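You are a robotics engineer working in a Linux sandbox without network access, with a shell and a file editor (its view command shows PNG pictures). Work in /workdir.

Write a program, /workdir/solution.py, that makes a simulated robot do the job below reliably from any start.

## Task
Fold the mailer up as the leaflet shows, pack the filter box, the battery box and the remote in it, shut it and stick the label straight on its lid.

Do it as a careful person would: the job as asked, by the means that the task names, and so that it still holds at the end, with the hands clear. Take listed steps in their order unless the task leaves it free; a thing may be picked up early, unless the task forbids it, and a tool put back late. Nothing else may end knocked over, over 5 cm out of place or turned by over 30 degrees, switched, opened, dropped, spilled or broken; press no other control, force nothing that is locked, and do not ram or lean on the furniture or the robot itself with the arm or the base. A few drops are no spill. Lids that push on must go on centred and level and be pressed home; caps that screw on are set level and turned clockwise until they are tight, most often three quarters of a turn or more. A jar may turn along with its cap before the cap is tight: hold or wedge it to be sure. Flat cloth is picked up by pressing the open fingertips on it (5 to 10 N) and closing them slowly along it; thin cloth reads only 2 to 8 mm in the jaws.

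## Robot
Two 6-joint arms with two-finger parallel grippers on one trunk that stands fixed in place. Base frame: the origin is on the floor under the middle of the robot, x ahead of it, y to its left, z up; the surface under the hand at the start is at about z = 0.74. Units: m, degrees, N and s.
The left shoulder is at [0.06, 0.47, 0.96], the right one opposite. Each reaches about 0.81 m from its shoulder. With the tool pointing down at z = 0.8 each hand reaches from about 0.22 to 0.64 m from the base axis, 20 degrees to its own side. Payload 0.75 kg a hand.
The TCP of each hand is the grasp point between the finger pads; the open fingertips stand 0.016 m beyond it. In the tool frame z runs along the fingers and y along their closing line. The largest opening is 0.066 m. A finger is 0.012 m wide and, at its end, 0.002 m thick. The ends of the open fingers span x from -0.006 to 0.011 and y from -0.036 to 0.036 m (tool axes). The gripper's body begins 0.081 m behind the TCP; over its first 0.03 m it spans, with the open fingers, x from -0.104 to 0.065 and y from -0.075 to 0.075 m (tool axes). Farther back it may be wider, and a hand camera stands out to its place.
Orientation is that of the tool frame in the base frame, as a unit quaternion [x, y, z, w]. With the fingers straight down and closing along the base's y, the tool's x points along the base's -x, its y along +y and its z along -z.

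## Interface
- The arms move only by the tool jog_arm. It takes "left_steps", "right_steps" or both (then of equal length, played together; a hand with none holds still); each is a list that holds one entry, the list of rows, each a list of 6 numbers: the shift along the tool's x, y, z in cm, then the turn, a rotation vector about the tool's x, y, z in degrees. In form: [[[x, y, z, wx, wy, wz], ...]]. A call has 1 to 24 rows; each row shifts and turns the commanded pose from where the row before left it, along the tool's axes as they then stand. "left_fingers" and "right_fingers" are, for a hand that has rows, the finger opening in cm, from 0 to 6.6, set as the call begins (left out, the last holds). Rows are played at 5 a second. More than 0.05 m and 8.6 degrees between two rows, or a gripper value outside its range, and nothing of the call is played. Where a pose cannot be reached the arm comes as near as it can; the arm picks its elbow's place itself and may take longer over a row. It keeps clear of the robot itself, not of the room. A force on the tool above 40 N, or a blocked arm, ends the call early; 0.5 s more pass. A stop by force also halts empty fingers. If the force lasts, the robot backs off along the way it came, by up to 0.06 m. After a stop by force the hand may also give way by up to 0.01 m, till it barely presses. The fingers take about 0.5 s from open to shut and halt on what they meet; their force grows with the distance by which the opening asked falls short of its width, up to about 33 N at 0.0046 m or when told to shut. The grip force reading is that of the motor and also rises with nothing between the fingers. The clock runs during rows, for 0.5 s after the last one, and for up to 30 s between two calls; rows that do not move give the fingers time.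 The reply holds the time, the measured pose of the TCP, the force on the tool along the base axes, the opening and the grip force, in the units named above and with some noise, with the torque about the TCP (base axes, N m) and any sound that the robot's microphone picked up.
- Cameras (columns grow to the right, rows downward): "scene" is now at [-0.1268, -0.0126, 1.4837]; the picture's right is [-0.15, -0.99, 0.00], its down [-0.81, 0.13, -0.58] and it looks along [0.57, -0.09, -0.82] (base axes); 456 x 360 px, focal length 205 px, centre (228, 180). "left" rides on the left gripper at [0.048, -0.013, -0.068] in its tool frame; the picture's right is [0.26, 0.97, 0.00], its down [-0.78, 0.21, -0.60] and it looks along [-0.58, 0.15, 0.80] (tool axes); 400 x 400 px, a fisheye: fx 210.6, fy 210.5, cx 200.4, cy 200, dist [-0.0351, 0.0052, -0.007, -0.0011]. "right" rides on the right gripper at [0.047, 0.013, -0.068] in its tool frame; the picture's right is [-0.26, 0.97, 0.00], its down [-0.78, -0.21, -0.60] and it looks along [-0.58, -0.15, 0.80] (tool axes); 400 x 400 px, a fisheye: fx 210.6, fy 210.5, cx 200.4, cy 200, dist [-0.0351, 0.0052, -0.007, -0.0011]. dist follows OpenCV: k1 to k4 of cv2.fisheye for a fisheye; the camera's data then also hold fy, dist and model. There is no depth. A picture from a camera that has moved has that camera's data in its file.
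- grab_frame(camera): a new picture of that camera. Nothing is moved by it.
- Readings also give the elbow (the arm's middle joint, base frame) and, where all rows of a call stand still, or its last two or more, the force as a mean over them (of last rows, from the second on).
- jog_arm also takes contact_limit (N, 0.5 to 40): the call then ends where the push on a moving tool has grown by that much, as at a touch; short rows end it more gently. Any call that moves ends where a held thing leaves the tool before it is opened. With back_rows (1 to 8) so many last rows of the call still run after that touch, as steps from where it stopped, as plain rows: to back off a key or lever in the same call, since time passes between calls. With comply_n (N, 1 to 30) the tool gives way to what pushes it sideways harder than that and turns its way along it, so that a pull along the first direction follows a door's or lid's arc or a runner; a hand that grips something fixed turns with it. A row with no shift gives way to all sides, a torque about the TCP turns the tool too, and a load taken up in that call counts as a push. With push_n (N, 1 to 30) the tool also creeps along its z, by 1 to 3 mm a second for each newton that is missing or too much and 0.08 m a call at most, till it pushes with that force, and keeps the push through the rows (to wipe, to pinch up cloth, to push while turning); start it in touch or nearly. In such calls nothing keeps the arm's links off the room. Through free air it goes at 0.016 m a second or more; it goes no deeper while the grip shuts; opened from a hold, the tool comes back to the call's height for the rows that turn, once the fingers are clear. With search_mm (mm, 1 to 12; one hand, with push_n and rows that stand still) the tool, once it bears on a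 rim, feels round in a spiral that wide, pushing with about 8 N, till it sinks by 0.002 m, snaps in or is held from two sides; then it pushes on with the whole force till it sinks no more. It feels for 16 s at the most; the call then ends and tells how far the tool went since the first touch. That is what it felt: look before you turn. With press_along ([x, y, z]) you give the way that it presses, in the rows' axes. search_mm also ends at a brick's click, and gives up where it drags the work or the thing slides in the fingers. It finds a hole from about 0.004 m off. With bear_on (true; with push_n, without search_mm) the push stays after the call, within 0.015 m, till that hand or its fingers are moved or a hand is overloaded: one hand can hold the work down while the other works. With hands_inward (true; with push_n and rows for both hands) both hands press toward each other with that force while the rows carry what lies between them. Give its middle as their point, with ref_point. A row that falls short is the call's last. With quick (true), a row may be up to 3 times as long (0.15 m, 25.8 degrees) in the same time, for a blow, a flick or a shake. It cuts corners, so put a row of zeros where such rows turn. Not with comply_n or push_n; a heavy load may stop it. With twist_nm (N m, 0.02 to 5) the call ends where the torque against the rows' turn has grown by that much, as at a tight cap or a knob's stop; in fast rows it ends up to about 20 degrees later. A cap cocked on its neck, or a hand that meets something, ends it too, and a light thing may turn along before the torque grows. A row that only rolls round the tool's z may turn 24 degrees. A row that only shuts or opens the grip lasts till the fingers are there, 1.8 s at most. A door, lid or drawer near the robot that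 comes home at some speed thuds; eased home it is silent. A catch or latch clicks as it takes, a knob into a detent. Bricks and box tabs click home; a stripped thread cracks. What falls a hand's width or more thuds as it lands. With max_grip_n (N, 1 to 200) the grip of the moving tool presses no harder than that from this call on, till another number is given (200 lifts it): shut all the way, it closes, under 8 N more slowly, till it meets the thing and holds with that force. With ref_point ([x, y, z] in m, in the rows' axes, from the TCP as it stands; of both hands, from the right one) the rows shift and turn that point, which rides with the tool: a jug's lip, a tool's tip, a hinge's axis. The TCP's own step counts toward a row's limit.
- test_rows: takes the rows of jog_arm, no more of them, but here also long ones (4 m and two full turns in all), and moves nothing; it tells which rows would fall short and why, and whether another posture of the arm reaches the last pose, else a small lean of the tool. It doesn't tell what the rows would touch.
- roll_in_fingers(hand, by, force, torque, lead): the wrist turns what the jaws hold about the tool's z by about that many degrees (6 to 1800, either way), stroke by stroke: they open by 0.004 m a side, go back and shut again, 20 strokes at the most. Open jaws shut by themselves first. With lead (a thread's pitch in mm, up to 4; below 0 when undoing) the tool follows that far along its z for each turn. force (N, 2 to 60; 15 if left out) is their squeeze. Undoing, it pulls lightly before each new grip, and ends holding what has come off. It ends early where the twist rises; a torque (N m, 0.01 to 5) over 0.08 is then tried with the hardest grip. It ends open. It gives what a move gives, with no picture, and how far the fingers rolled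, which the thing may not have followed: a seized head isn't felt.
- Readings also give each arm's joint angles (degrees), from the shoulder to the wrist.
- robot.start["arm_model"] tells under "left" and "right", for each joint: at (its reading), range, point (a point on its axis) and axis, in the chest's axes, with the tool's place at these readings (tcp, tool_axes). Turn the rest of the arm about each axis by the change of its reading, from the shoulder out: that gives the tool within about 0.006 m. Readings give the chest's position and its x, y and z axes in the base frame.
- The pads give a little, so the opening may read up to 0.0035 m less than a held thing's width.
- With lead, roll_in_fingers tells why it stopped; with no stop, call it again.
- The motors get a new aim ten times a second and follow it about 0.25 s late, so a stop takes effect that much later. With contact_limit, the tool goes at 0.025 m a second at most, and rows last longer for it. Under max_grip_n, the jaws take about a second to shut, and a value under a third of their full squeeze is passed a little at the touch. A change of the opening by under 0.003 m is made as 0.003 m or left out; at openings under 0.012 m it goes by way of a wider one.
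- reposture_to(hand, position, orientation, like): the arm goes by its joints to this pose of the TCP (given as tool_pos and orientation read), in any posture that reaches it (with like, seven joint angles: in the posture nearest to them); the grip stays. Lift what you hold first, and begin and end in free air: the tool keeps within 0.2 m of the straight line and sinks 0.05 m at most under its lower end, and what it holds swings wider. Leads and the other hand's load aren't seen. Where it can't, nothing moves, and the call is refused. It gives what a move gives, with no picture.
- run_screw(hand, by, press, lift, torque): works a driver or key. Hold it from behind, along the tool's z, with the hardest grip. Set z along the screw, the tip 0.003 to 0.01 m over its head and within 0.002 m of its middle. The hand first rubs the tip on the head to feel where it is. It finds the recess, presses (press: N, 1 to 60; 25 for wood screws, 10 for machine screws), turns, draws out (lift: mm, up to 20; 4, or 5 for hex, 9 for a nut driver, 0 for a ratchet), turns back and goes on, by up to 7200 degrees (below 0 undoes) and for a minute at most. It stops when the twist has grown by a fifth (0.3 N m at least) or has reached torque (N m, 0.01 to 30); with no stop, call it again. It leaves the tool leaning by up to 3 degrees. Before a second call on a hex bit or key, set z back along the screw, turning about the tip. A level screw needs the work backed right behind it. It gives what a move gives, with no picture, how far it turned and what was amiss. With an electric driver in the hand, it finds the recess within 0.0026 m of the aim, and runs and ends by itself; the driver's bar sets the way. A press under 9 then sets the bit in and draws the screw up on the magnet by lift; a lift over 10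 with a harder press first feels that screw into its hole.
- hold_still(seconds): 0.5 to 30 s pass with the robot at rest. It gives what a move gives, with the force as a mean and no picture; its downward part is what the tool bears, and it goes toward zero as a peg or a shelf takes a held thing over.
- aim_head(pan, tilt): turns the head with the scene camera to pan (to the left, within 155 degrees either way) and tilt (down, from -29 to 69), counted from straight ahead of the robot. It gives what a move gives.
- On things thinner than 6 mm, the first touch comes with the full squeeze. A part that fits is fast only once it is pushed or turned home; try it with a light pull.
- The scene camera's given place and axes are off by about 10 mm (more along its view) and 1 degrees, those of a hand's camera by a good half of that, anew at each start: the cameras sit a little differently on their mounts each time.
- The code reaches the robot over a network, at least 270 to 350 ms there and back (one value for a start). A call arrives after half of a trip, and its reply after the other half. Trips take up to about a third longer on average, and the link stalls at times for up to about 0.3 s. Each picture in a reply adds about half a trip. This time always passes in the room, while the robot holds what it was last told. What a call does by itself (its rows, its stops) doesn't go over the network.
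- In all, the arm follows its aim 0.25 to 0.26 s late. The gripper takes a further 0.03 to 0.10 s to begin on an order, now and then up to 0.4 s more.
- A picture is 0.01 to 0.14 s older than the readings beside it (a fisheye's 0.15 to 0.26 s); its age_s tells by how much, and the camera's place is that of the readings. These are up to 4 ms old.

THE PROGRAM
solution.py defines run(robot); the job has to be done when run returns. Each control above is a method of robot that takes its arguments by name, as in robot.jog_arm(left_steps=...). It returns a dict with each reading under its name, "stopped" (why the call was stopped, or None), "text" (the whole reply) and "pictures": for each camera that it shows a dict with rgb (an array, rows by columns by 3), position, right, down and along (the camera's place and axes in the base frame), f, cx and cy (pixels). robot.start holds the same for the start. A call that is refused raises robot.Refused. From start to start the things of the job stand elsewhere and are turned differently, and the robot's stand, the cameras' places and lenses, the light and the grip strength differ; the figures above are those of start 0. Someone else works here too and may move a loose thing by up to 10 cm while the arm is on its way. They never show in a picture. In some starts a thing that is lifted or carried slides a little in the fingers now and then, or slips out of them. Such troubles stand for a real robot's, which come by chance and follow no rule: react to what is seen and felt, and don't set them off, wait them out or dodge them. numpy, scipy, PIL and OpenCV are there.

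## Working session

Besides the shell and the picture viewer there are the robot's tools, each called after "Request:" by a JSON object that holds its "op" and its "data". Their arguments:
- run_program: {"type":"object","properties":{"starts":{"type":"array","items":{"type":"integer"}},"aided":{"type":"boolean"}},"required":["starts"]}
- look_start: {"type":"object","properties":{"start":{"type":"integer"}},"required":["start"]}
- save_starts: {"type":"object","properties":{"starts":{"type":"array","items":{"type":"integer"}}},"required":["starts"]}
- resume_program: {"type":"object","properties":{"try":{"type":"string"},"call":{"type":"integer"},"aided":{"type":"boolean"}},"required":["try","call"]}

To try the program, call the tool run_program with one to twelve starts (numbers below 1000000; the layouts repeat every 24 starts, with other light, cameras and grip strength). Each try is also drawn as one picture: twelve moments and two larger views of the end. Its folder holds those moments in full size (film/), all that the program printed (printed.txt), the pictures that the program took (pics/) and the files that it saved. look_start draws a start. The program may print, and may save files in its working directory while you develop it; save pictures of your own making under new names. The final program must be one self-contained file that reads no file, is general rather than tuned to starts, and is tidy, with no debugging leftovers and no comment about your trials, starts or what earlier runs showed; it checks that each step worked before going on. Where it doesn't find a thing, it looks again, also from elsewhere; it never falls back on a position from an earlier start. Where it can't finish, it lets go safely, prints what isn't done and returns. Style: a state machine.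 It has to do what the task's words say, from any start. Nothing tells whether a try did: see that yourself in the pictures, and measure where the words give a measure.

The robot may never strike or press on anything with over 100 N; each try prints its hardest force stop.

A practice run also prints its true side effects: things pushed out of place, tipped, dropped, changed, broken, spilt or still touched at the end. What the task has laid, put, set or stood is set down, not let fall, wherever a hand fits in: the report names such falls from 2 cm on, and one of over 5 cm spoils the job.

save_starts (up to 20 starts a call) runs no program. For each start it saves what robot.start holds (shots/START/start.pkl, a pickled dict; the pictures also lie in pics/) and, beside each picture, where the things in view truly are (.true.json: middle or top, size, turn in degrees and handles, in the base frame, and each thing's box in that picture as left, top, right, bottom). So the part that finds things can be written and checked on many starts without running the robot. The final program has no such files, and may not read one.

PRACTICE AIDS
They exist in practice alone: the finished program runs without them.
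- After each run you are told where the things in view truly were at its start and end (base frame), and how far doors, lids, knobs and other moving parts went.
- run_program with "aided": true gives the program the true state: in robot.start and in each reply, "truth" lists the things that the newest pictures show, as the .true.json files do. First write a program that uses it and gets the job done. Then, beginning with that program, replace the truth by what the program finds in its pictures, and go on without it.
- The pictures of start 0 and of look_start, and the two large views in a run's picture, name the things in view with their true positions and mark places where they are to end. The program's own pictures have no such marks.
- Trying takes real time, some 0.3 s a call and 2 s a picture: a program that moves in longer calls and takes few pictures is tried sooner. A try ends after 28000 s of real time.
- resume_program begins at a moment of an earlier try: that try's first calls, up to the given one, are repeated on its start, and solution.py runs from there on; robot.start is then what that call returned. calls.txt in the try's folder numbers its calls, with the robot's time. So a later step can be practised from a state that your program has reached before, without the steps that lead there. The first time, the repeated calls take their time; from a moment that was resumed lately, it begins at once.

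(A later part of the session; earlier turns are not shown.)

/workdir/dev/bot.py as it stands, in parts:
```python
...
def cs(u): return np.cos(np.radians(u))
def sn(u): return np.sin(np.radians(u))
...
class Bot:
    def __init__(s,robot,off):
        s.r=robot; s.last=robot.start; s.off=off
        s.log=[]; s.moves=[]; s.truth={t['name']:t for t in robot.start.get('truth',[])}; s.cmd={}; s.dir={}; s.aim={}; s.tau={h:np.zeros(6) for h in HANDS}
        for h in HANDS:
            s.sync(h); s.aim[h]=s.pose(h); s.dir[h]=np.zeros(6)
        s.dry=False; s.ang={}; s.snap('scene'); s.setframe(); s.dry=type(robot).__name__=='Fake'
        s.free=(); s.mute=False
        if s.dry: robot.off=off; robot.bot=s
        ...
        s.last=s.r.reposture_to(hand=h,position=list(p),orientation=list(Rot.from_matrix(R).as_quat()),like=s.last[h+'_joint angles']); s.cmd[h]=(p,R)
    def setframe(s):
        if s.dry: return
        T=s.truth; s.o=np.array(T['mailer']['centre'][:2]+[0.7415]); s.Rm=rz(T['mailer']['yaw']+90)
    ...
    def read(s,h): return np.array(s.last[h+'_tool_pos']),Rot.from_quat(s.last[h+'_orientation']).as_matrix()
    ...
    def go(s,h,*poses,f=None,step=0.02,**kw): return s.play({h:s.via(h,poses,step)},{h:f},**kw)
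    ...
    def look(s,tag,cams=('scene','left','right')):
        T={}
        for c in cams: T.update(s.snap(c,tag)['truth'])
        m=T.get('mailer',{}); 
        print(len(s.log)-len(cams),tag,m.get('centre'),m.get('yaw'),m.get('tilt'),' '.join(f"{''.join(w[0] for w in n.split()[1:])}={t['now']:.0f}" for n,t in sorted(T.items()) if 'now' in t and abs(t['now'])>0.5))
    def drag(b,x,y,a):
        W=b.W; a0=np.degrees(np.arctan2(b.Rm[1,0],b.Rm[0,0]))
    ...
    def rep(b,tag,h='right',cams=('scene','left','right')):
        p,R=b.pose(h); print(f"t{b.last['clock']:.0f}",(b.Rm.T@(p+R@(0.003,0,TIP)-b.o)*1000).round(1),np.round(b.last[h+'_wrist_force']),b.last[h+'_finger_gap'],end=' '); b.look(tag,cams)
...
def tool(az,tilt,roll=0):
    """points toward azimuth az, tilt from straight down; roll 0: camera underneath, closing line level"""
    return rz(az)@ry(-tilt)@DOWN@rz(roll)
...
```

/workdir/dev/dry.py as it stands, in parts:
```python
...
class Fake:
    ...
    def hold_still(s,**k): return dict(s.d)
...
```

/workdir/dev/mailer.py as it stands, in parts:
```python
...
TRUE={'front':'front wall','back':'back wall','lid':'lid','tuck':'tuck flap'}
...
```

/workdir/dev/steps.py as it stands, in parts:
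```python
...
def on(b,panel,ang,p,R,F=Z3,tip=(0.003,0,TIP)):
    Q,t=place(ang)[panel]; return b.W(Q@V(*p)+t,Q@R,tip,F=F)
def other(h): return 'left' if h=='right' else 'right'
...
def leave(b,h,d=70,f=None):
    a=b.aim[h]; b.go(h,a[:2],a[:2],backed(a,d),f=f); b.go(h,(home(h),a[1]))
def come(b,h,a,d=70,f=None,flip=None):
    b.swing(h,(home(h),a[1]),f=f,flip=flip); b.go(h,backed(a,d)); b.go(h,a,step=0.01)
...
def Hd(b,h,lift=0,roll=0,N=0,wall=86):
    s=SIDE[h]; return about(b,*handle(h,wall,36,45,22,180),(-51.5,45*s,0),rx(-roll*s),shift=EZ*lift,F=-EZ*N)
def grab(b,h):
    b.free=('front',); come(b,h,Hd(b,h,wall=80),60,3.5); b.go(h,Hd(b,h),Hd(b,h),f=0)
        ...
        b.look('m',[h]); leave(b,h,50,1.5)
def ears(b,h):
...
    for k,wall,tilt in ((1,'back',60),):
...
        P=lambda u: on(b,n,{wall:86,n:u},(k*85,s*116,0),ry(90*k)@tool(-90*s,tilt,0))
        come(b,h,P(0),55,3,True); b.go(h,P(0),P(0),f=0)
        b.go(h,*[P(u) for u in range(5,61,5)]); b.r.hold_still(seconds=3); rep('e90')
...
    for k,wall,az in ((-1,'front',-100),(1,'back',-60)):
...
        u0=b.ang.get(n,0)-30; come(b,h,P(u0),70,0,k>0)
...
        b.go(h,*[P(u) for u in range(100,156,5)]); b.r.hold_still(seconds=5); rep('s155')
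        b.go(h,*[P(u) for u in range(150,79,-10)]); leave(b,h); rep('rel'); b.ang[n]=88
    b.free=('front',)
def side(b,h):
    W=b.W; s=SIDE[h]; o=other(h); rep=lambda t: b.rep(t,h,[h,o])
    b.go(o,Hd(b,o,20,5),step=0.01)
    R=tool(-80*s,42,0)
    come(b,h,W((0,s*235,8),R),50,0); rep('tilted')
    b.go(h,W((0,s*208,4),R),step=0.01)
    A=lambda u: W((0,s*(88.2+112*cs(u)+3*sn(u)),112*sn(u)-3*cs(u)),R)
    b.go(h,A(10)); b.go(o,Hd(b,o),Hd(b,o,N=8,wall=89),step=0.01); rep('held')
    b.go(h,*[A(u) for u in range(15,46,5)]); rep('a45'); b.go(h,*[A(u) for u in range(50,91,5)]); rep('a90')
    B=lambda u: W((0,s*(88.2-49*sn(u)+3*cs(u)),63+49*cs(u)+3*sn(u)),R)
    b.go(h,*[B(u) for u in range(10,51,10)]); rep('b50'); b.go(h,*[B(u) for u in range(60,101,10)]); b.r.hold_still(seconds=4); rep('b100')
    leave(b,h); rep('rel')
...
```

Request:
{"op": "resume_program", "data": {"try": "032_start2", "call": 116, "aided": true}}

```text
start 2: the program ran to its end; ended at 402 s after 110 calls; force stops 0; side effects: spares mailer front is still touched; picture: runs/033_start2/film.png
truly, at the start (base frame, m): mailer middle [0.347, 0.01, 0.741], turned -69.0 degrees; filter box middle [0.444, 0.343, 0.756], turned 108.0 degrees; mailer inside top [0.351, 0.011, 0.743], turned -69.0 degrees; battery box middle [0.368, 0.319, 0.756], turned 115.0 degrees; remote middle [0.518, 0.367, 0.756], turned 102.0 degrees; label middle [0.389, -0.322, 0.815], turned -76.0 degrees; order board middle [0.449, 0.345, 0.744], turned 108.0 degrees; mailer left lid wing middle [0.465, 0.162, 0.741], turned to 0.0 degrees (shut 90.0, open 0.0); mailer left back ear middle [0.385, 0.139, 0.741], turned to 0.0 degrees (shut 90.0, open 0.0); mailer front wall middle [0.27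, -0.02, 0.741], turned to 0.0 degrees (shut 90.0, open 0.0); mailer left inner wall middle [0.28, 0.186, 0.741], turned to -0.0 degrees (shut 90.0, open 0.0); mailer left front ear middle [0.233, 0.081, 0.741], turned to -0.0 degrees (shut 90.0, open 0.0); mailer left wall top middle [0.292, 0.154, 0.741], turned to -0.0 degrees (shut 90.0, open 0.0); mailer right front ear middle [0.309, -0.12, 0.741], turned to -0.0 degrees (shut 90.0, open 0.0); mailer left outer wall middle [0.304, 0.122, 0.741], turned to -0.0 degrees (shut 90.0, open 0.0); mailer right outer wall middle [0.39, -0.102, 0.741], turned to -0.0 degrees (shut 90.0, open 0.0)
truly, at the end (base frame, m): mailer middle [0.36, -0.023, 0.741], turned -87.0 degrees; filter box middle [0.444, 0.343, 0.756], turned 108.0 degrees; mailer inside top [0.364, -0.023, 0.743], turned -87.0 degrees; battery box middle [0.368, 0.319, 0.756], turned 115.0 degrees; remote middle [0.518, 0.367, 0.756], turned 102.0 degrees; label middle [0.389, -0.322, 0.815], turned -76.0 degrees; mailer right front ear middle [0.313, -0.133, 0.772], turned to -1.0 degrees (shut 90.0, open 0.0); mailer front wall middle [0.308, -0.026, 0.773], turned to 89.7 degrees (shut 90.0, open 0.0); mailer right outer wall middle [0.366, -0.143, 0.742], turned to 0.8 degrees (shut 90.0, open 0.0); mailer right wall top middle [0.368, -0.178, 0.742], turned to 0.9 degrees (shut 90.0, open 0.0); mailer right back ear middle [0.432, -0.127, 0.767], turned to -1.1 degrees (shut 90.0, open 0.0); mailer back wall middle [0.427, -0.02, 0.769], turned to 59.9 degrees (shut 90.0, open 0.0); mailer left front ear middle [0.326, 0.06, 0.772], turned to 89.8 degrees (shut 90.0, open 0.0); mailer right inner wall middle [0.37, -0.212, 0.744], turned to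 0.6 degrees (shut 90.0, open 0.0); mailer left inner wall middle [0.35, 0.16, 0.768], turned to -0.9 degrees (shut 90.0, open 0.0); mailer right lid wing middle [0.473, -0.118, 0.839], turned to 1.1 degrees (shut 90.0, open 0.0)
truly, parts that move: mailer left lid wing turns from 90 (shut) to 0 (open) degrees: 0 at the start, 0 to 0.1 on the way, 0.1 at the end; mailer left back ear turns from 90 (shut) to 0 (open) degrees: 0 at the start, -24.2 to 37.3 on the way, 15.7 at the end; mailer front wall turns from 90 (shut) to 0 (open) degrees: 0 at the start, 0 to 93 on the way, 89.7 at the end; mailer left inner wall turns from 90 (shut) to 0 (open) degrees: -0 at the start, -0.9 to 13.3 on the way, -0.9 at the end; mailer left front ear turns from 90 (shut) to 0 (open) degrees: -0 at the start, -10.5 to 169.4 on the way, 89.8 at the end; mailer left wall top turns from 90 (shut) to 0 (open) degrees: -0 at the start, -0 to 29.6 on the way, 23.3 at the end; mailer right front ear turns from 90 (shut) to 0 (open) degrees: -0 at the start, -1.1 to -0 on the way, -1 at the end; mailer left outer wall turns from 90 (shut) to 0 (open) degrees: -0 at the start, -0.5 to 25.3 on the way, 6.9 at the end
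```

```bash
cd /workdir && dev/o
```

```text
t243 [ 28.5 101.4  35. ] [-3. 10.  9.] 0.0 1 e90 [0.36, -0.026, 0.742] -88.0 0 bw=80 fw=87 lbe=15 lfe=-10 rfe=-1
t268 [-20.2  92.8  13.6] [-8. 10.  6.] 0.0 2 s90 [0.36, -0.026, 0.742] -88.0 0 bw=80 fw=87 lbe=15 lfe=83 rbe=-1 rfe=-1
t272 [-26.1  61.3  15. ] [-4. 11.  7.] 0.0 3 s155 [0.358, -0.024, 0.742] -86.0 0 bw=79 fw=86 lbe=15 lfe=169 rbe=-1 rfe=-1
t285 [ -7.3 254.7 142. ] [11. -4. -6.] 0.0 4 rel [0.357, -0.024, 0.741] -86.0 0 bw=79 fw=86 lfe=100 rbe=-1 rfe=-1 rlw=1
t298 [20.8 94.9 15.2] [-6.  8.  7.] 0.0 5 s90 [0.358, -0.024, 0.741] -86.0 0 bw=76 fw=87 lbe=12 lfe=100 rfe=-1
t302 [32.6 57.6 14.8] [-8.  7.  7.] 0.0 6 s155 [0.358, -0.024, 0.741] -86.0 0 bw=76 fw=87 lbe=12 lfe=100 rfe=-1
t316 [ -2.1 252.9 144.9] [10. -4. -8.] 0.0 7 rel [0.357, -0.023, 0.741] -86.0 0 bw=76 fw=86 lfe=80 rbe=-1 rfe=-1 rlw=1
t327 [ -1.  234.5   7.8] [-6.  4.  7.] 0.0 8 tilted [0.358, -0.023, 0.759] -87.0 10 bw=76 fw=78 lbe=12 lfe=80 rbe=-1 rfe=-1 riw=1 rlw=1 row=3
t333 [  0.2 199.4  16.4] [ 0.  5. -9.] 0.0 10 held [0.359, -0.026, 0.741] -87.0 0 bw=63 fw=89 lbe=14 lfe=80 liw=13 low=8 lwt=16 rbe=-1 rfe=-1 riw=1 rlw=1 row=1
t336 [ -0.6 171.6  73.6] [  1.   3. -11.] 0.0 12 a45 [0.36, -0.025, 0.742] -87.0 0 bw=47 fw=89 lbe=32 lfe=81 liw=13 low=25 lwt=30 rbe=-1 rfe=-1 riw=1 row=1
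t340 [  0.4  90.1 111.3] [-7.  8.  3.] 0.0 14 a90 [0.36, -0.025, 0.742] -87.0 0 bw=60 fw=90 lbe=16 lfe=81 liw=-1 low=7 lwt=23 rbe=-1 rfe=-1 row=1 rwt=1
t343 [-1.  52.3 97.7] [-7. 10.  5.] 0.0 16 b50 [0.36, -0.025, 0.742] -87.0 0 bw=60 fw=90 lbe=16 lfe=81 low=7 lwt=23 rbe=-1 rfe=-1 row=1 rwt=1
t346 [ 0.4 38.6 57.7] [-1.  1.  6.] 0.0 18 b100 [0.36, -0.024, 0.741] -87.0 0 bw=60 fw=90 lbe=16 lfe=81 low=7 lwt=23 rbe=-1 rfe=-1 row=1 rwt=1
t356 [ -5.3 255.2 143.2] [10. -6. -7.] 0.0 20 rel [0.36, -0.024, 0.741] -87.0 0 bw=60 fw=90 lfe=81 liw=-1 lwt=23 rbe=-1 rfe=-1 riw=1 rlw=1 row=1
t372 [ 0.2 83.  84.9] [-7. 14.  1.] 0.0661 22 r0 [0.36, -0.024, 0.741] -87.0 0 fw=90 lbe=16 lfe=81 liw=-1 low=7 lwt=23 rbe=-1 rfe=-1 row=1 rwt=1
t374 [-0.2 67.6 64.3] [-6. 12.  4.] 0.0661 24 r0 [0.36, -0.024, 0.741] -87.0 0 bw=60 fw=90 lbe=16 lfe=81 liw=-1 low=7 lwt=23 rbe=-1 rfe=-1 row=1 rwt=1
t377 [-0.7 74.4 40.5] [ 1. -2.  5.] 0.0661 26 r30 [0.36, -0.024, 0.741] -87.0 0 bw=60 fw=90 lbe=16 lfe=81 liw=-1 low=7 lwt=23 rbe=-1 rfe=-1 row=1 rwt=1
t380 [ 1.2 90.5 22.4] [  8. -16.  -7.] 0.0661 28 r60 [0.36, -0.024, 0.741] -87.0 0 bw=60 fw=90 lbe=16 lfe=81 liw=-1 low=7 lwt=23 rbe=-1 rfe=-1 row=1 rwt=1
t383 [  1.3 103.9  17.8] [  7. -14.  -7.] 0.0661 30 r80 [0.36, -0.023, 0.741] -87.0 0 bw=60 fw=90 lbe=16 lfe=81 liw=-1 low=7 lwt=23 rbe=-1 rfe=-1 row=1 rwt=1
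t387 [-0.3 83.8 20.9] [-7. 13.  4.] 0.02 32 g20 [0.36, -0.023, 0.741] -87.0 0 bw=60 fw=90 lbe=16 lfe=81 liw=-1 low=7 lwt=23 rbe=-1 rfe=-1 row=1 rwt=1
t389 [-0.2 85.2 20. ] [  7. -14.  -6.] 0.0119 34 g1.2 [0.36, -0.023, 0.741] -87.0 0 bw=60 fw=90 lbe=16 lfe=86 liw=-1 low=7 lwt=23 rbe=-1 rfe=-1 row=1 rwt=1
t391 [-0.  85.2 20.5] [ 6. -9. -8.] 0.0081 36 g0.8 [0.36, -0.023, 0.741] -87.0 0 bw=60 fw=90 lbe=16 lfe=87 liw=-1 low=7 lwt=23 rbe=-1 rfe=-1 row=1 rwt=1
t394 [-0.1 85.3 20.9] [ 7. -9. -1.] 0.002 38 g0 [0.36, -0.023, 0.742] -87.0 0 bw=60 fw=90 lbe=16 lfe=90 liw=-1 low=7 lwt=23 rbe=-1 rfe=-1 row=1 rwt=1
t401 [  0.5 263.7 141.6] [  8. -11.  -2.] 0.0302 40 rel [0.36, -0.023, 0.741] -87.0 0 bw=60 fw=90 lfe=90 liw=-1 rbe=-1 rfe=-1 riw=1 rlw=1 row=1 rwt=1
226 402.1 s grab_frame
```

```bash
cd /workdir && python - <<'E'
s=open('dev/bot.py').read()
s=s.replace("        m=T.get('mailer',{}); \n","        m=T.get('mailer',{})\n        if not s.dry: s.ang.update({k:T['mailer '+v]['now'] for k,v in TRUE.items() if 'mailer '+v in T})\n")
s=s.replace("abs(t['now'])>0.5))","abs(t['now']-s.shown.get(n,0))>1.5))\n        s.shown.update({n:t['now'] for n,t in T.items() if 'now' in t and abs(t['now']-s.shown.get(n,0))>1.5})").replace("s.log=[];","s.log=[]; s.shown={};")
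s=s.replace("    def setframe(s):","    def need(s,n,lo): assert s.dry or s.ang[n]>lo,n\n    def setframe(s):")
open('dev/bot.py','w').write(s)
s=open('dev/steps.py').read()
i=s.index("def ears"); j=s.index("def side")
s=s[:i]+'''def sweep(b,h,k,wall,az):
    W=b.W; s=SIDE[h]; rep=lambda t: b.rep(t,h,[h])
    n=f'{h} {wall} ear'; b.free=(n,'front'); R=tool(s*az,48+6*k,0)
    P=lambda u: W((k*(53-33*sn(u)+6*cs(u)),s*(85+33*cs(u)+6*sn(u)),16),R)
    u0=int(b.ang.get(n,0))-30; come(b,h,P(u0),70,0,k>0)
    b.go(h,*[P(u) for u in range(u0,91,10)]); rep('s90'); b.need(n,60)
    b.go(h,*[P(u) for u in range(100,151,5)]); b.r.hold_still(seconds=5); rep('s150')
    b.go(h,*[P(u) for u in range(140,79,-10)]); rep('rel'); leave(b,h); b.ang[n]=88
def ears(b,h):
    W=b.W; s=SIDE[h]; rep=lambda t: b.rep(t,h,[h]); grab(b,other(h)); b.go(other(h),Hd(b,other(h),N=6)); b.look('held'); b.setframe()
    sweep(b,h,-1,'front',-100)
    n=f'{h} back ear'; b.free=(n,'front')
    P=lambda u: on(b,n,{'back':84,n:u},(85,s*112,0),ry(90)@tool(-90*s,60,0)); u0=int(max(b.ang.get(n,0),0))
    come(b,h,P(u0),55,5,True); b.go(h,P(u0),P(u0),f=0); assert b.dry or b.last[h+'_finger_gap']>0.001
    b.go(h,*[P(u) for u in range(u0,66,5)]); b.r.hold_still(seconds=3); rep('e65')
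    b.go(h,*[P(u) for u in range(55,34,-5)]); leave(b,h,55,1.6); b.ang[n]=35
    sweep(b,h,1,'back',-60); b.free=('front',)
'''+s[j:]
s=s.replace("rep('a90')","rep('a90'); b.need(h+' outer',70)")
open('dev/steps.py','w').write(s)
E
dev/mk "back(b)" "b.ang.update(front=84,back=82); b.ang['left back ear']=15; ears(b,'left'); side(b,'left'); roll(b,'left')"
```

```text
[92, 87] {'l:left wing': (-1, 'rail')}
[92, 88] {'l:left wing': (-3, 'rail')}
[92, 89] {'l:left wing': (-4, 'rail')}
[89, 46] {'l:left wing': (1, 'rail')}
[8, 109] {'l:left wing': (3, 'rail')}
dry ok
```

Request:
{"op": "resume_program", "data": {"try": "032_start2", "call": 116, "aided": true}}

```text
start 2: the program ran to its end; ended at 345 s after 69 calls; force stops 0; side effects: spares mailer front is still touched; picture: runs/034_start2/film.png
truly, at the start (base frame, m): mailer middle [0.347, 0.01, 0.741], turned -69.0 degrees; filter box middle [0.444, 0.343, 0.756], turned 108.0 degrees; mailer inside top [0.351, 0.011, 0.743], turned -69.0 degrees; battery box middle [0.368, 0.319, 0.756], turned 115.0 degrees; remote middle [0.518, 0.367, 0.756], turned 102.0 degrees; label middle [0.389, -0.322, 0.815], turned -76.0 degrees; order board middle [0.449, 0.345, 0.744], turned 108.0 degrees; mailer left lid wing middle [0.465, 0.162, 0.741], turned to 0.0 degrees (shut 90.0, open 0.0); mailer left back ear middle [0.385, 0.139, 0.741], turned to 0.0 degrees (shut 90.0, open 0.0); mailer front wall middle [0.27, -0.02, 0.741], turned to 0.0 degrees (shut 90.0, open 0.0); mailer left inner wall middle [0.28, 0.186, 0.741], turned to -0.0 degrees (shut 90.0, open 0.0); mailer left front ear middle [0.233, 0.081, 0.741], turned to -0.0 degrees (shut 90.0, open 0.0); mailer left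 wall top middle [0.292, 0.154, 0.741], turned to -0.0 degrees (shut 90.0, open 0.0); mailer right front ear middle [0.309, -0.12, 0.741], turned to -0.0 degrees (shut 90.0, open 0.0); mailer left outer wall middle [0.304, 0.122, 0.741], turned to -0.0 degrees (shut 90.0, open 0.0); mailer right outer wall middle [0.39, -0.102, 0.741], turned to -0.0 degrees (shut 90.0, open 0.0)
truly, at the end (base frame, m): mailer middle [0.357, -0.025, 0.741], turned -89.0 degrees; filter box middle [0.444, 0.343, 0.756], turned 108.0 degrees; mailer inside top [0.361, -0.025, 0.743], turned -89.0 degrees; battery box middle [0.368, 0.319, 0.756], turned 115.0 degrees; remote middle [0.518, 0.367, 0.756], turned 102.0 degrees; label middle [0.389, -0.322, 0.815], turned -76.0 degrees; mailer right front ear middle [0.307, -0.134, 0.772], turned to -1.0 degrees (shut 90.0, open 0.0); mailer front wall middle [0.305, -0.026, 0.773], turned to 89.4 degrees (shut 90.0, open 0.0); mailer right outer wall middle [0.359, -0.145, 0.742], turned to 0.7 degrees (shut 90.0, open 0.0); mailer left lid wing middle [0.437, 0.077, 0.85], turned to 0.1 degrees (shut 90.0, open 0.0); mailer left front ear middle [0.325, 0.065, 0.772], turned to 74.4 degrees (shut 90.0, open 0.0); mailer left back ear middle [0.393, 0.065, 0.776], turned to 80.1 degrees (shut 90.0, open 0.0); mailer right wall top middle [0.36, -0.18, 0.742], turned to 0.9 degrees (shut 90.0, open 0.0); mailer left outer wall middle [0.355, 0.095, 0.745], turned to 5.6 degrees (shut 90.0, open 0.0); mailer right back ear middle [0.419, -0.131, 0.77], turned to -1.2 degrees (shut 90.0, open 0.0); mailer back wall middle [0.417, -0.024, 0.772], turned to 74.2 degrees (shut 90.0, open 0.0)
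truly, parts that move: mailer left lid wing turns from 90 (shut) to 0 (open) degrees: 0 at the start, 0 to 0.1 on the way, 0.1 at the end; mailer left back ear turns from 90 (shut) to 0 (open) degrees: 0 at the start, -1.4 to 137.1 on the way, 80.1 at the end; mailer front wall turns from 90 (shut) to 0 (open) degrees: 0 at the start, 0 to 89.4 on the way, 89.4 at the end; mailer left inner wall turns from 90 (shut) to 0 (open) degrees: -0 at the start, -1.1 to 13.6 on the way, -1.1 at the end; mailer left front ear turns from 90 (shut) to 0 (open) degrees: -0 at the start, -1.1 to 149.3 on the way, 74.4 at the end; mailer left wall top turns from 90 (shut) to 0 (open) degrees: -0 at the start, -0 to 33.5 on the way, 21.5 at the end; mailer right front ear turns from 90 (shut) to 0 (open) degrees: -0 at the start, -1.1 to -0 on the way, -1 at the end; mailer left outer wall turns from 90 (shut) to 0 (open) degrees: -0 at the start, -0.4 to 23.4 on the way, 5.6 at the end
```

```bash
cd /workdir && dev/o
```

```text
1 held [0.357, -0.022, 0.742] -87.0 0 bw=77 fw=87
t245 [-20.6  93.6  15.1] [-8.  9.  7.] 0.0 4 s90 [0.359, -0.024, 0.741] -88.0 0 lfe=82
t248 [-24.6  64.3  15.7] [-4. 14.  8.] 0.0 5 s150 [0.357, -0.024, 0.742] -87.0 0 lfe=149
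t257 [-21.9  97.3  14.3] [  9.  -8. -11.] 0.0 6 rel [0.357, -0.023, 0.741] -87.0 0 lfe=88
t280 [33.1 98.8 35.2] [-2. 10.  7.] 0.0017 7 e65 [0.356, -0.023, 0.742] -86.0 0 bw=85 lbe=64
t302 [22.7 95.5 13.8] [-5. 10.  7.] 0.0 8 s90 [0.356, -0.023, 0.742] -86.0 0 bw=79 lbe=82
t305 [30.4 60.2 14.6] [-8.  8.  5.] 0.0 9 s150 [0.357, -0.023, 0.741] -87.0 0 bw=74 lbe=137 lfe=96
t314 [21. 98. 15.] [  6.  -9. -11.] 0.0 10 rel [0.356, -0.022, 0.742] -85.0 0 lbe=80 lfe=71
t330 [ -1.8 235.    6.8] [-6.  4.  6.] 0.0 11 tilted [0.355, -0.024, 0.759] -89.0 10 fw=78 row=3
t335 [ -0.4 200.2  15.9] [-1.  4. -8.] 0.0 13 held [0.356, -0.026, 0.742] -89.0 0 fw=89 liw=10 low=13 lwt=11 row=1
t339 [  0.4 171.2  73.9] [  2.   3. -10.] 0.0 15 a45 [0.359, -0.026, 0.742] -89.0 0 fw=87 lfe=74 liw=14 low=23 lwt=34
t342 [ -0.9  92.7 110.5] [-8.  9.  3.] 0.0 17 a90 [0.357, -0.025, 0.741] -89.0 0 fw=89 liw=-1 low=6 lwt=22
[8, 107, 22] AssertionError('left outer')
19 err [0.357, -0.025, 0.741] -89.0 0 
185 344.5 s grab_frame
```

```bash
cd /workdir
python - <<'E'
s=open('dev/steps.py').read()
i=s.index("def sweep"); j=s.index("def side")
s=s[:i]+'''def ears(b,h):
    W=b.W; s=SIDE[h]; rep=lambda t: b.rep(t,h,[h]); grab(b,other(h)); b.go(other(h),Hd(b,other(h),N=6)); b.look('held'); b.setframe()
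    def pinch(k,R,z):
        P=lambda d,y: W((k*(53-d),s*y,z),R)
        b.go(h,P(5,60),step=0.006); rep('in'); b.go(h,*[P(2,60)]*5,f=0,max_grip_n=12); b.r.hold_still(seconds=4); rep('pinch')
        b.go(h,P(5,60),P(5,60),f=3.3,max_grip_n=200); b.go(h,P(5,110),step=0.01); rep('rel'); b.need(n,86); leave(b,h); b.ang[n]=98
    n=f'{h} front ear'; b.free=(n,'front'); R=tool(-90*s,48,0)
    P=lambda u: W((-(53-30*sn(u)+6*cs(u))-17,s*(85+30*cs(u)+5*sn(u)),18),R)
    come(b,h,P(-30),70,3.3); b.go(h,*[P(u) for u in range(-20,91,10)]); rep('s90'); b.need(n,60); pinch(-1,R,18)
    n=f'{h} back ear'; b.free=(n,'front')
    P=lambda u: on(b,n,{'back':84,n:u},(85,s*112,0),ry(90)@tool(-90*s,60,0)); u0=int(max(b.ang.get(n,0),0))
    come(b,h,P(u0),55,5,True); b.go(h,P(u0),P(u0),f=0); assert b.dry or b.last[h+'_finger_gap']>0.001
    b.go(h,*[P(u) for u in range(u0,76,5)]); b.r.hold_still(seconds=4); rep('e75')
    b.go(h,*[P(u) for u in range(65,39,-5)]); leave(b,h,55,1.6); b.ang[n]=42; rep('rel')
    R=tool(-90*s,58,0); come(b,h,W((48,s*135,22),R),30,3.3); pinch(1,R,22); b.free=('front',)
'''+s[j:]
open('dev/steps.py','w').write(s)
E
dev/mk "back(b)" "b.ang.update(front=84,back=82); b.ang['left back ear']=15; ears(b,'left'); side(b,'left'); roll(b,'left')"
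```

```text
[90, 48] {'l-plate': (-4, 'rail')}
[96, 86] {'l:left wing': (-5, 'brk'), 'l:back': (6, 'f+'), 'l:lid': (6, 'f+')}
[96, 86] {'l:back': (-8, 'f+'), 'l:lid': (0, 'f+'), 'l:left wing': (-12, 'f+')}
[96, 87] {'l:lid': (4, 'f+'), 'l:left wing': (-4, 'brk')}
[96, 87] {'l:left wing': (-3, 'brk'), 'l:back': (5, 'f+')}
[8, 107] {'l:left wing': (3, 'rail')}
dry ok
```

Request:
{"op": "resume_program", "data": {"try": "032_start2", "call": 116, "aided": true}}

```text
start 2: the program ran to its end; ended at 411 s after 119 calls; force stops 0; side effects: spares mailer front is still touched; picture: runs/035_start2/film.png
truly, at the start (base frame, m): mailer middle [0.347, 0.01, 0.741], turned -69.0 degrees; filter box middle [0.444, 0.343, 0.756], turned 108.0 degrees; mailer inside top [0.351, 0.011, 0.743], turned -69.0 degrees; battery box middle [0.368, 0.319, 0.756], turned 115.0 degrees; remote middle [0.518, 0.367, 0.756], turned 102.0 degrees; label middle [0.389, -0.322, 0.815], turned -76.0 degrees; order board middle [0.449, 0.345, 0.744], turned 108.0 degrees; mailer left lid wing middle [0.465, 0.162, 0.741], turned to 0.0 degrees (shut 90.0, open 0.0); mailer left back ear middle [0.385, 0.139, 0.741], turned to 0.0 degrees (shut 90.0, open 0.0); mailer front wall middle [0.27, -0.02, 0.741], turned to 0.0 degrees (shut 90.0, open 0.0); mailer left inner wall middle [0.28, 0.186, 0.741], turned to -0.0 degrees (shut 90.0, open 0.0); mailer left front ear middle [0.233, 0.081, 0.741], turned to -0.0 degrees (shut 90.0, open 0.0); mailer left wall top middle [0.292, 0.154, 0.741], turned to -0.0 degrees (shut 90.0, open 0.0); mailer right front ear middle [0.309, -0.12, 0.741], turned to -0.0 degrees (shut 90.0, open 0.0); mailer left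 outer wall middle [0.304, 0.122, 0.741], turned to -0.0 degrees (shut 90.0, open 0.0); mailer right outer wall middle [0.39, -0.102, 0.741], turned to -0.0 degrees (shut 90.0, open 0.0)
truly, at the end (base frame, m): mailer middle [0.355, -0.022, 0.741], turned -89.0 degrees; filter box middle [0.444, 0.343, 0.756], turned 108.0 degrees; mailer inside top [0.359, -0.022, 0.743], turned -89.0 degrees; battery box middle [0.368, 0.319, 0.756], turned 115.0 degrees; remote middle [0.518, 0.367, 0.756], turned 102.0 degrees; label middle [0.389, -0.322, 0.815], turned -76.0 degrees; mailer right front ear middle [0.306, -0.131, 0.772], turned to -0.9 degrees (shut 90.0, open 0.0); mailer front wall middle [0.304, -0.023, 0.773], turned to 89.7 degrees (shut 90.0, open 0.0); mailer right outer wall middle [0.358, -0.142, 0.742], turned to 0.7 degrees (shut 90.0, open 0.0); mailer right wall top middle [0.359, -0.177, 0.742], turned to 0.9 degrees (shut 90.0, open 0.0); mailer right back ear middle [0.416, -0.128, 0.771], turned to -1.1 degrees (shut 90.0, open 0.0); mailer back wall middle [0.413, -0.021, 0.773], turned to 78.6 degrees (shut 90.0, open 0.0); mailer left front ear middle [0.324, 0.062, 0.772], turned to 90.0 degrees (shut 90.0, open 0.0); mailer right lid wing middle [0.432, -0.12, 0.852], turned to 1.1 degrees (shut 90.0, open 0.0); mailer right inner wall middle [0.36, -0.211, 0.744], turned to 0.7 degrees (shut 90.0, open 0.0); mailer lid middle [0.43, -0.02, 0.852], turned to -0.9 degrees (shut 90.0, open 0.0)
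truly, parts that move: mailer left lid wing turns from 90 (shut) to 0 (open) degrees: 0 at the start, -7.9 to 0.9 on the way, 0.8 at the end; mailer left back ear turns from 90 (shut) to 0 (open) degrees: 0 at the start, -1.5 to 172 on the way, 87.7 at the end; mailer front wall turns from 90 (shut) to 0 (open) degrees: 0 at the start, 0 to 89.8 on the way, 89.7 at the end; mailer left inner wall turns from 90 (shut) to 0 (open) degrees: -0 at the start, -0 to 120.2 on the way, 70.6 at the end; mailer left front ear turns from 90 (shut) to 0 (open) degrees: -0 at the start, -1.1 to 172 on the way, 90 at the end; mailer left wall top turns from 90 (shut) to 0 (open) degrees: -0 at the start, -0 to 73.7 on the way, 41.5 at the end; mailer right front ear turns from 90 (shut) to 0 (open) degrees: -0 at the start, -1.1 to -0 on the way, -0.9 at the end; mailer left outer wall turns from 90 (shut) to 0 (open) degrees: -0 at the start, -0 to 90.8 on the way, 51.7 at the end
```

```bash
cd /workdir && dev/o
```

```text
1 held [0.357, -0.022, 0.742] -87.0 0 bw=77 fw=87
t245 [-41.1  91.6  15.9] [-7. 10.  6.] 0.0328 4 s90 [0.358, -0.023, 0.742] -87.0 0 lfe=88
t248 [-47.1  60.9  17.3] [-5.  9.  7.] 0.0328 5 in [0.358, -0.023, 0.742] -87.0 0 lfe=157
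t251 [-48.8  61.2  17.2] [ 8. -8. -5.] 0.0061 6 pinch [0.354, -0.021, 0.742] -85.0 0 lfe=172
t259 [-48.5 109.9  15.1] [  7.  -7. -11.] 0.0331 7 rel [0.355, -0.022, 0.741] -86.0 0 lfe=102
t284 [32.  95.2 34.6] [-2. 11.  6.] 0.0017 8 e75 [0.354, -0.022, 0.742] -85.0 0 bw=85 lbe=74
t297 [ -7.4 252.7 145.8] [ 10.  -6. -10.] 0.0157 9 rel [0.355, -0.022, 0.741] -86.0 0 bw=80
t310 [51.3 62.9 20.3] [-7.  9.  7.] 0.0331 10 in [0.36, -0.026, 0.742] -89.0 0 bw=86 lbe=128
t313 [57.7 63.  20.5] [-5.  9.  7.] 0.0058 11 pinch [0.357, -0.025, 0.741] -88.0 0 bw=91 lbe=172 llw=-7 l=-2
t322 [ 47.9 110.5  19.1] [  9.  -6. -12.] 0.0331 12 rel [0.357, -0.025, 0.742] -87.0 0 bw=80 lbe=101 llw=1
t335 [  0.2 235.    8.1] [-8.  5.  6.] 0.0 13 tilted [0.355, -0.024, 0.76] -89.0 10 bw=78 fw=78 row=3
t340 [ -0.  201.1  14.9] [-0.  3. -9.] 0.0 15 held [0.356, -0.025, 0.741] -89.0 0 fw=89 liw=9 low=14 lwt=10 row=1
t344 [ -0.7 170.1  74.3] [  2.   3. -10.] 0.0 17 a45 [0.356, -0.025, 0.742] -89.0 0 low=41
t347 [  1.3  92.5 110.8] [-8.  8.  4.] 0.0 19 a90 [0.356, -0.025, 0.741] -89.0 0 liw=6 low=85 lwt=7
t350 [ 0.4 53.3 96.6] [-9. 11.  5.] 0.0 21 b50 [0.357, -0.025, 0.741] -90.0 0 liw=14 low=91 lwt=35
t353 [-0.1 38.8 60. ] [-4.  5.  8.] 0.0 23 b100 [0.357, -0.025, 0.741] -90.0 0 lbe=99 liw=34 lwt=74
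t364 [-13.  252.9 143.2] [10. -6. -6.] 0.0 25 rel [0.357, -0.024, 0.741] -89.0 0 lbe=93 liw=18
t380 [-0.1 82.  84.8] [-7. 14.  2.] 0.0661 27 r0 [0.357, -0.024, 0.741] -89.0 0 liw=23 low=82 lwt=58
t382 [ 1.1 66.1 65.7] [-2.  8.  4.] 0.0661 29 r0 [0.357, -0.024, 0.741] -89.0 0 liw=31 low=90 lwt=64
t385 [ 1.8 72.9 41.2] [ 0. -2.  6.] 0.0661 31 r30 [0.357, -0.024, 0.741] -89.0 0 liw=52 lwt=72
t388 [ 1.1 87.7 25.3] [  8. -16.  -4.] 0.0661 33 r60 [0.357, -0.024, 0.741] -89.0 0 lbe=89 lfe=95 liw=80 lwt=68
t391 [  0.7 100.3  18.9] [  8. -17.  -6.] 0.0661 35 r80 [0.356, -0.023, 0.741] -89.0 0 lfe=92 liw=100 lwt=64
t395 [-0.7 82.2 22. ] [-4.  7.  7.] 0.0197 37 g20 [0.355, -0.022, 0.741] -89.0 0 lfe=89 liw=106 lwt=61
t397 [ 0.8 84.6 21.7] [ 4. -8. -6.] 0.013 39 g1.2 [0.356, -0.022, 0.742] -89.0 0 liw=113
t400 [ 0.5 86.4 21.5] [ 3. -4. -6.] 0.009 41 g0.8 [0.356, -0.022, 0.742] -89.0 0 liw=120 lwt=59
t402 [ 0.6 86.4 21.8] [ 1.  0. -6.] 0.0084 43 g0 [0.356, -0.022, 0.742] -89.0 0 
t410 [ -5.9 262.4 140.5] [  8. -10.  -2.] 0.0302 45 rel [0.355, -0.022, 0.741] -89.0 0 
235 410.4 s grab_frame
```

```bash
cd /workdir && ls && wc -l dev/*.py
```

```text
dev
pics
runs
shots
solution.py
start0
tools
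viz
   33 dev/armfit.py
  135 dev/bot.py
   15 dev/cam.py
   20 dev/carve.py
   51 dev/coll.py
   47 dev/dry.py
   15 dev/fric.py
   28 dev/fric2.py
   35 dev/fric3.py
   26 dev/fric4.py
   56 dev/kin.py
   22 dev/lay.py
   24 dev/mailer.py
   47 dev/outline0.py
   50 dev/outline1.py
   25 dev/room.py
   17 dev/show.py
  119 dev/steps.py
  765 total
```

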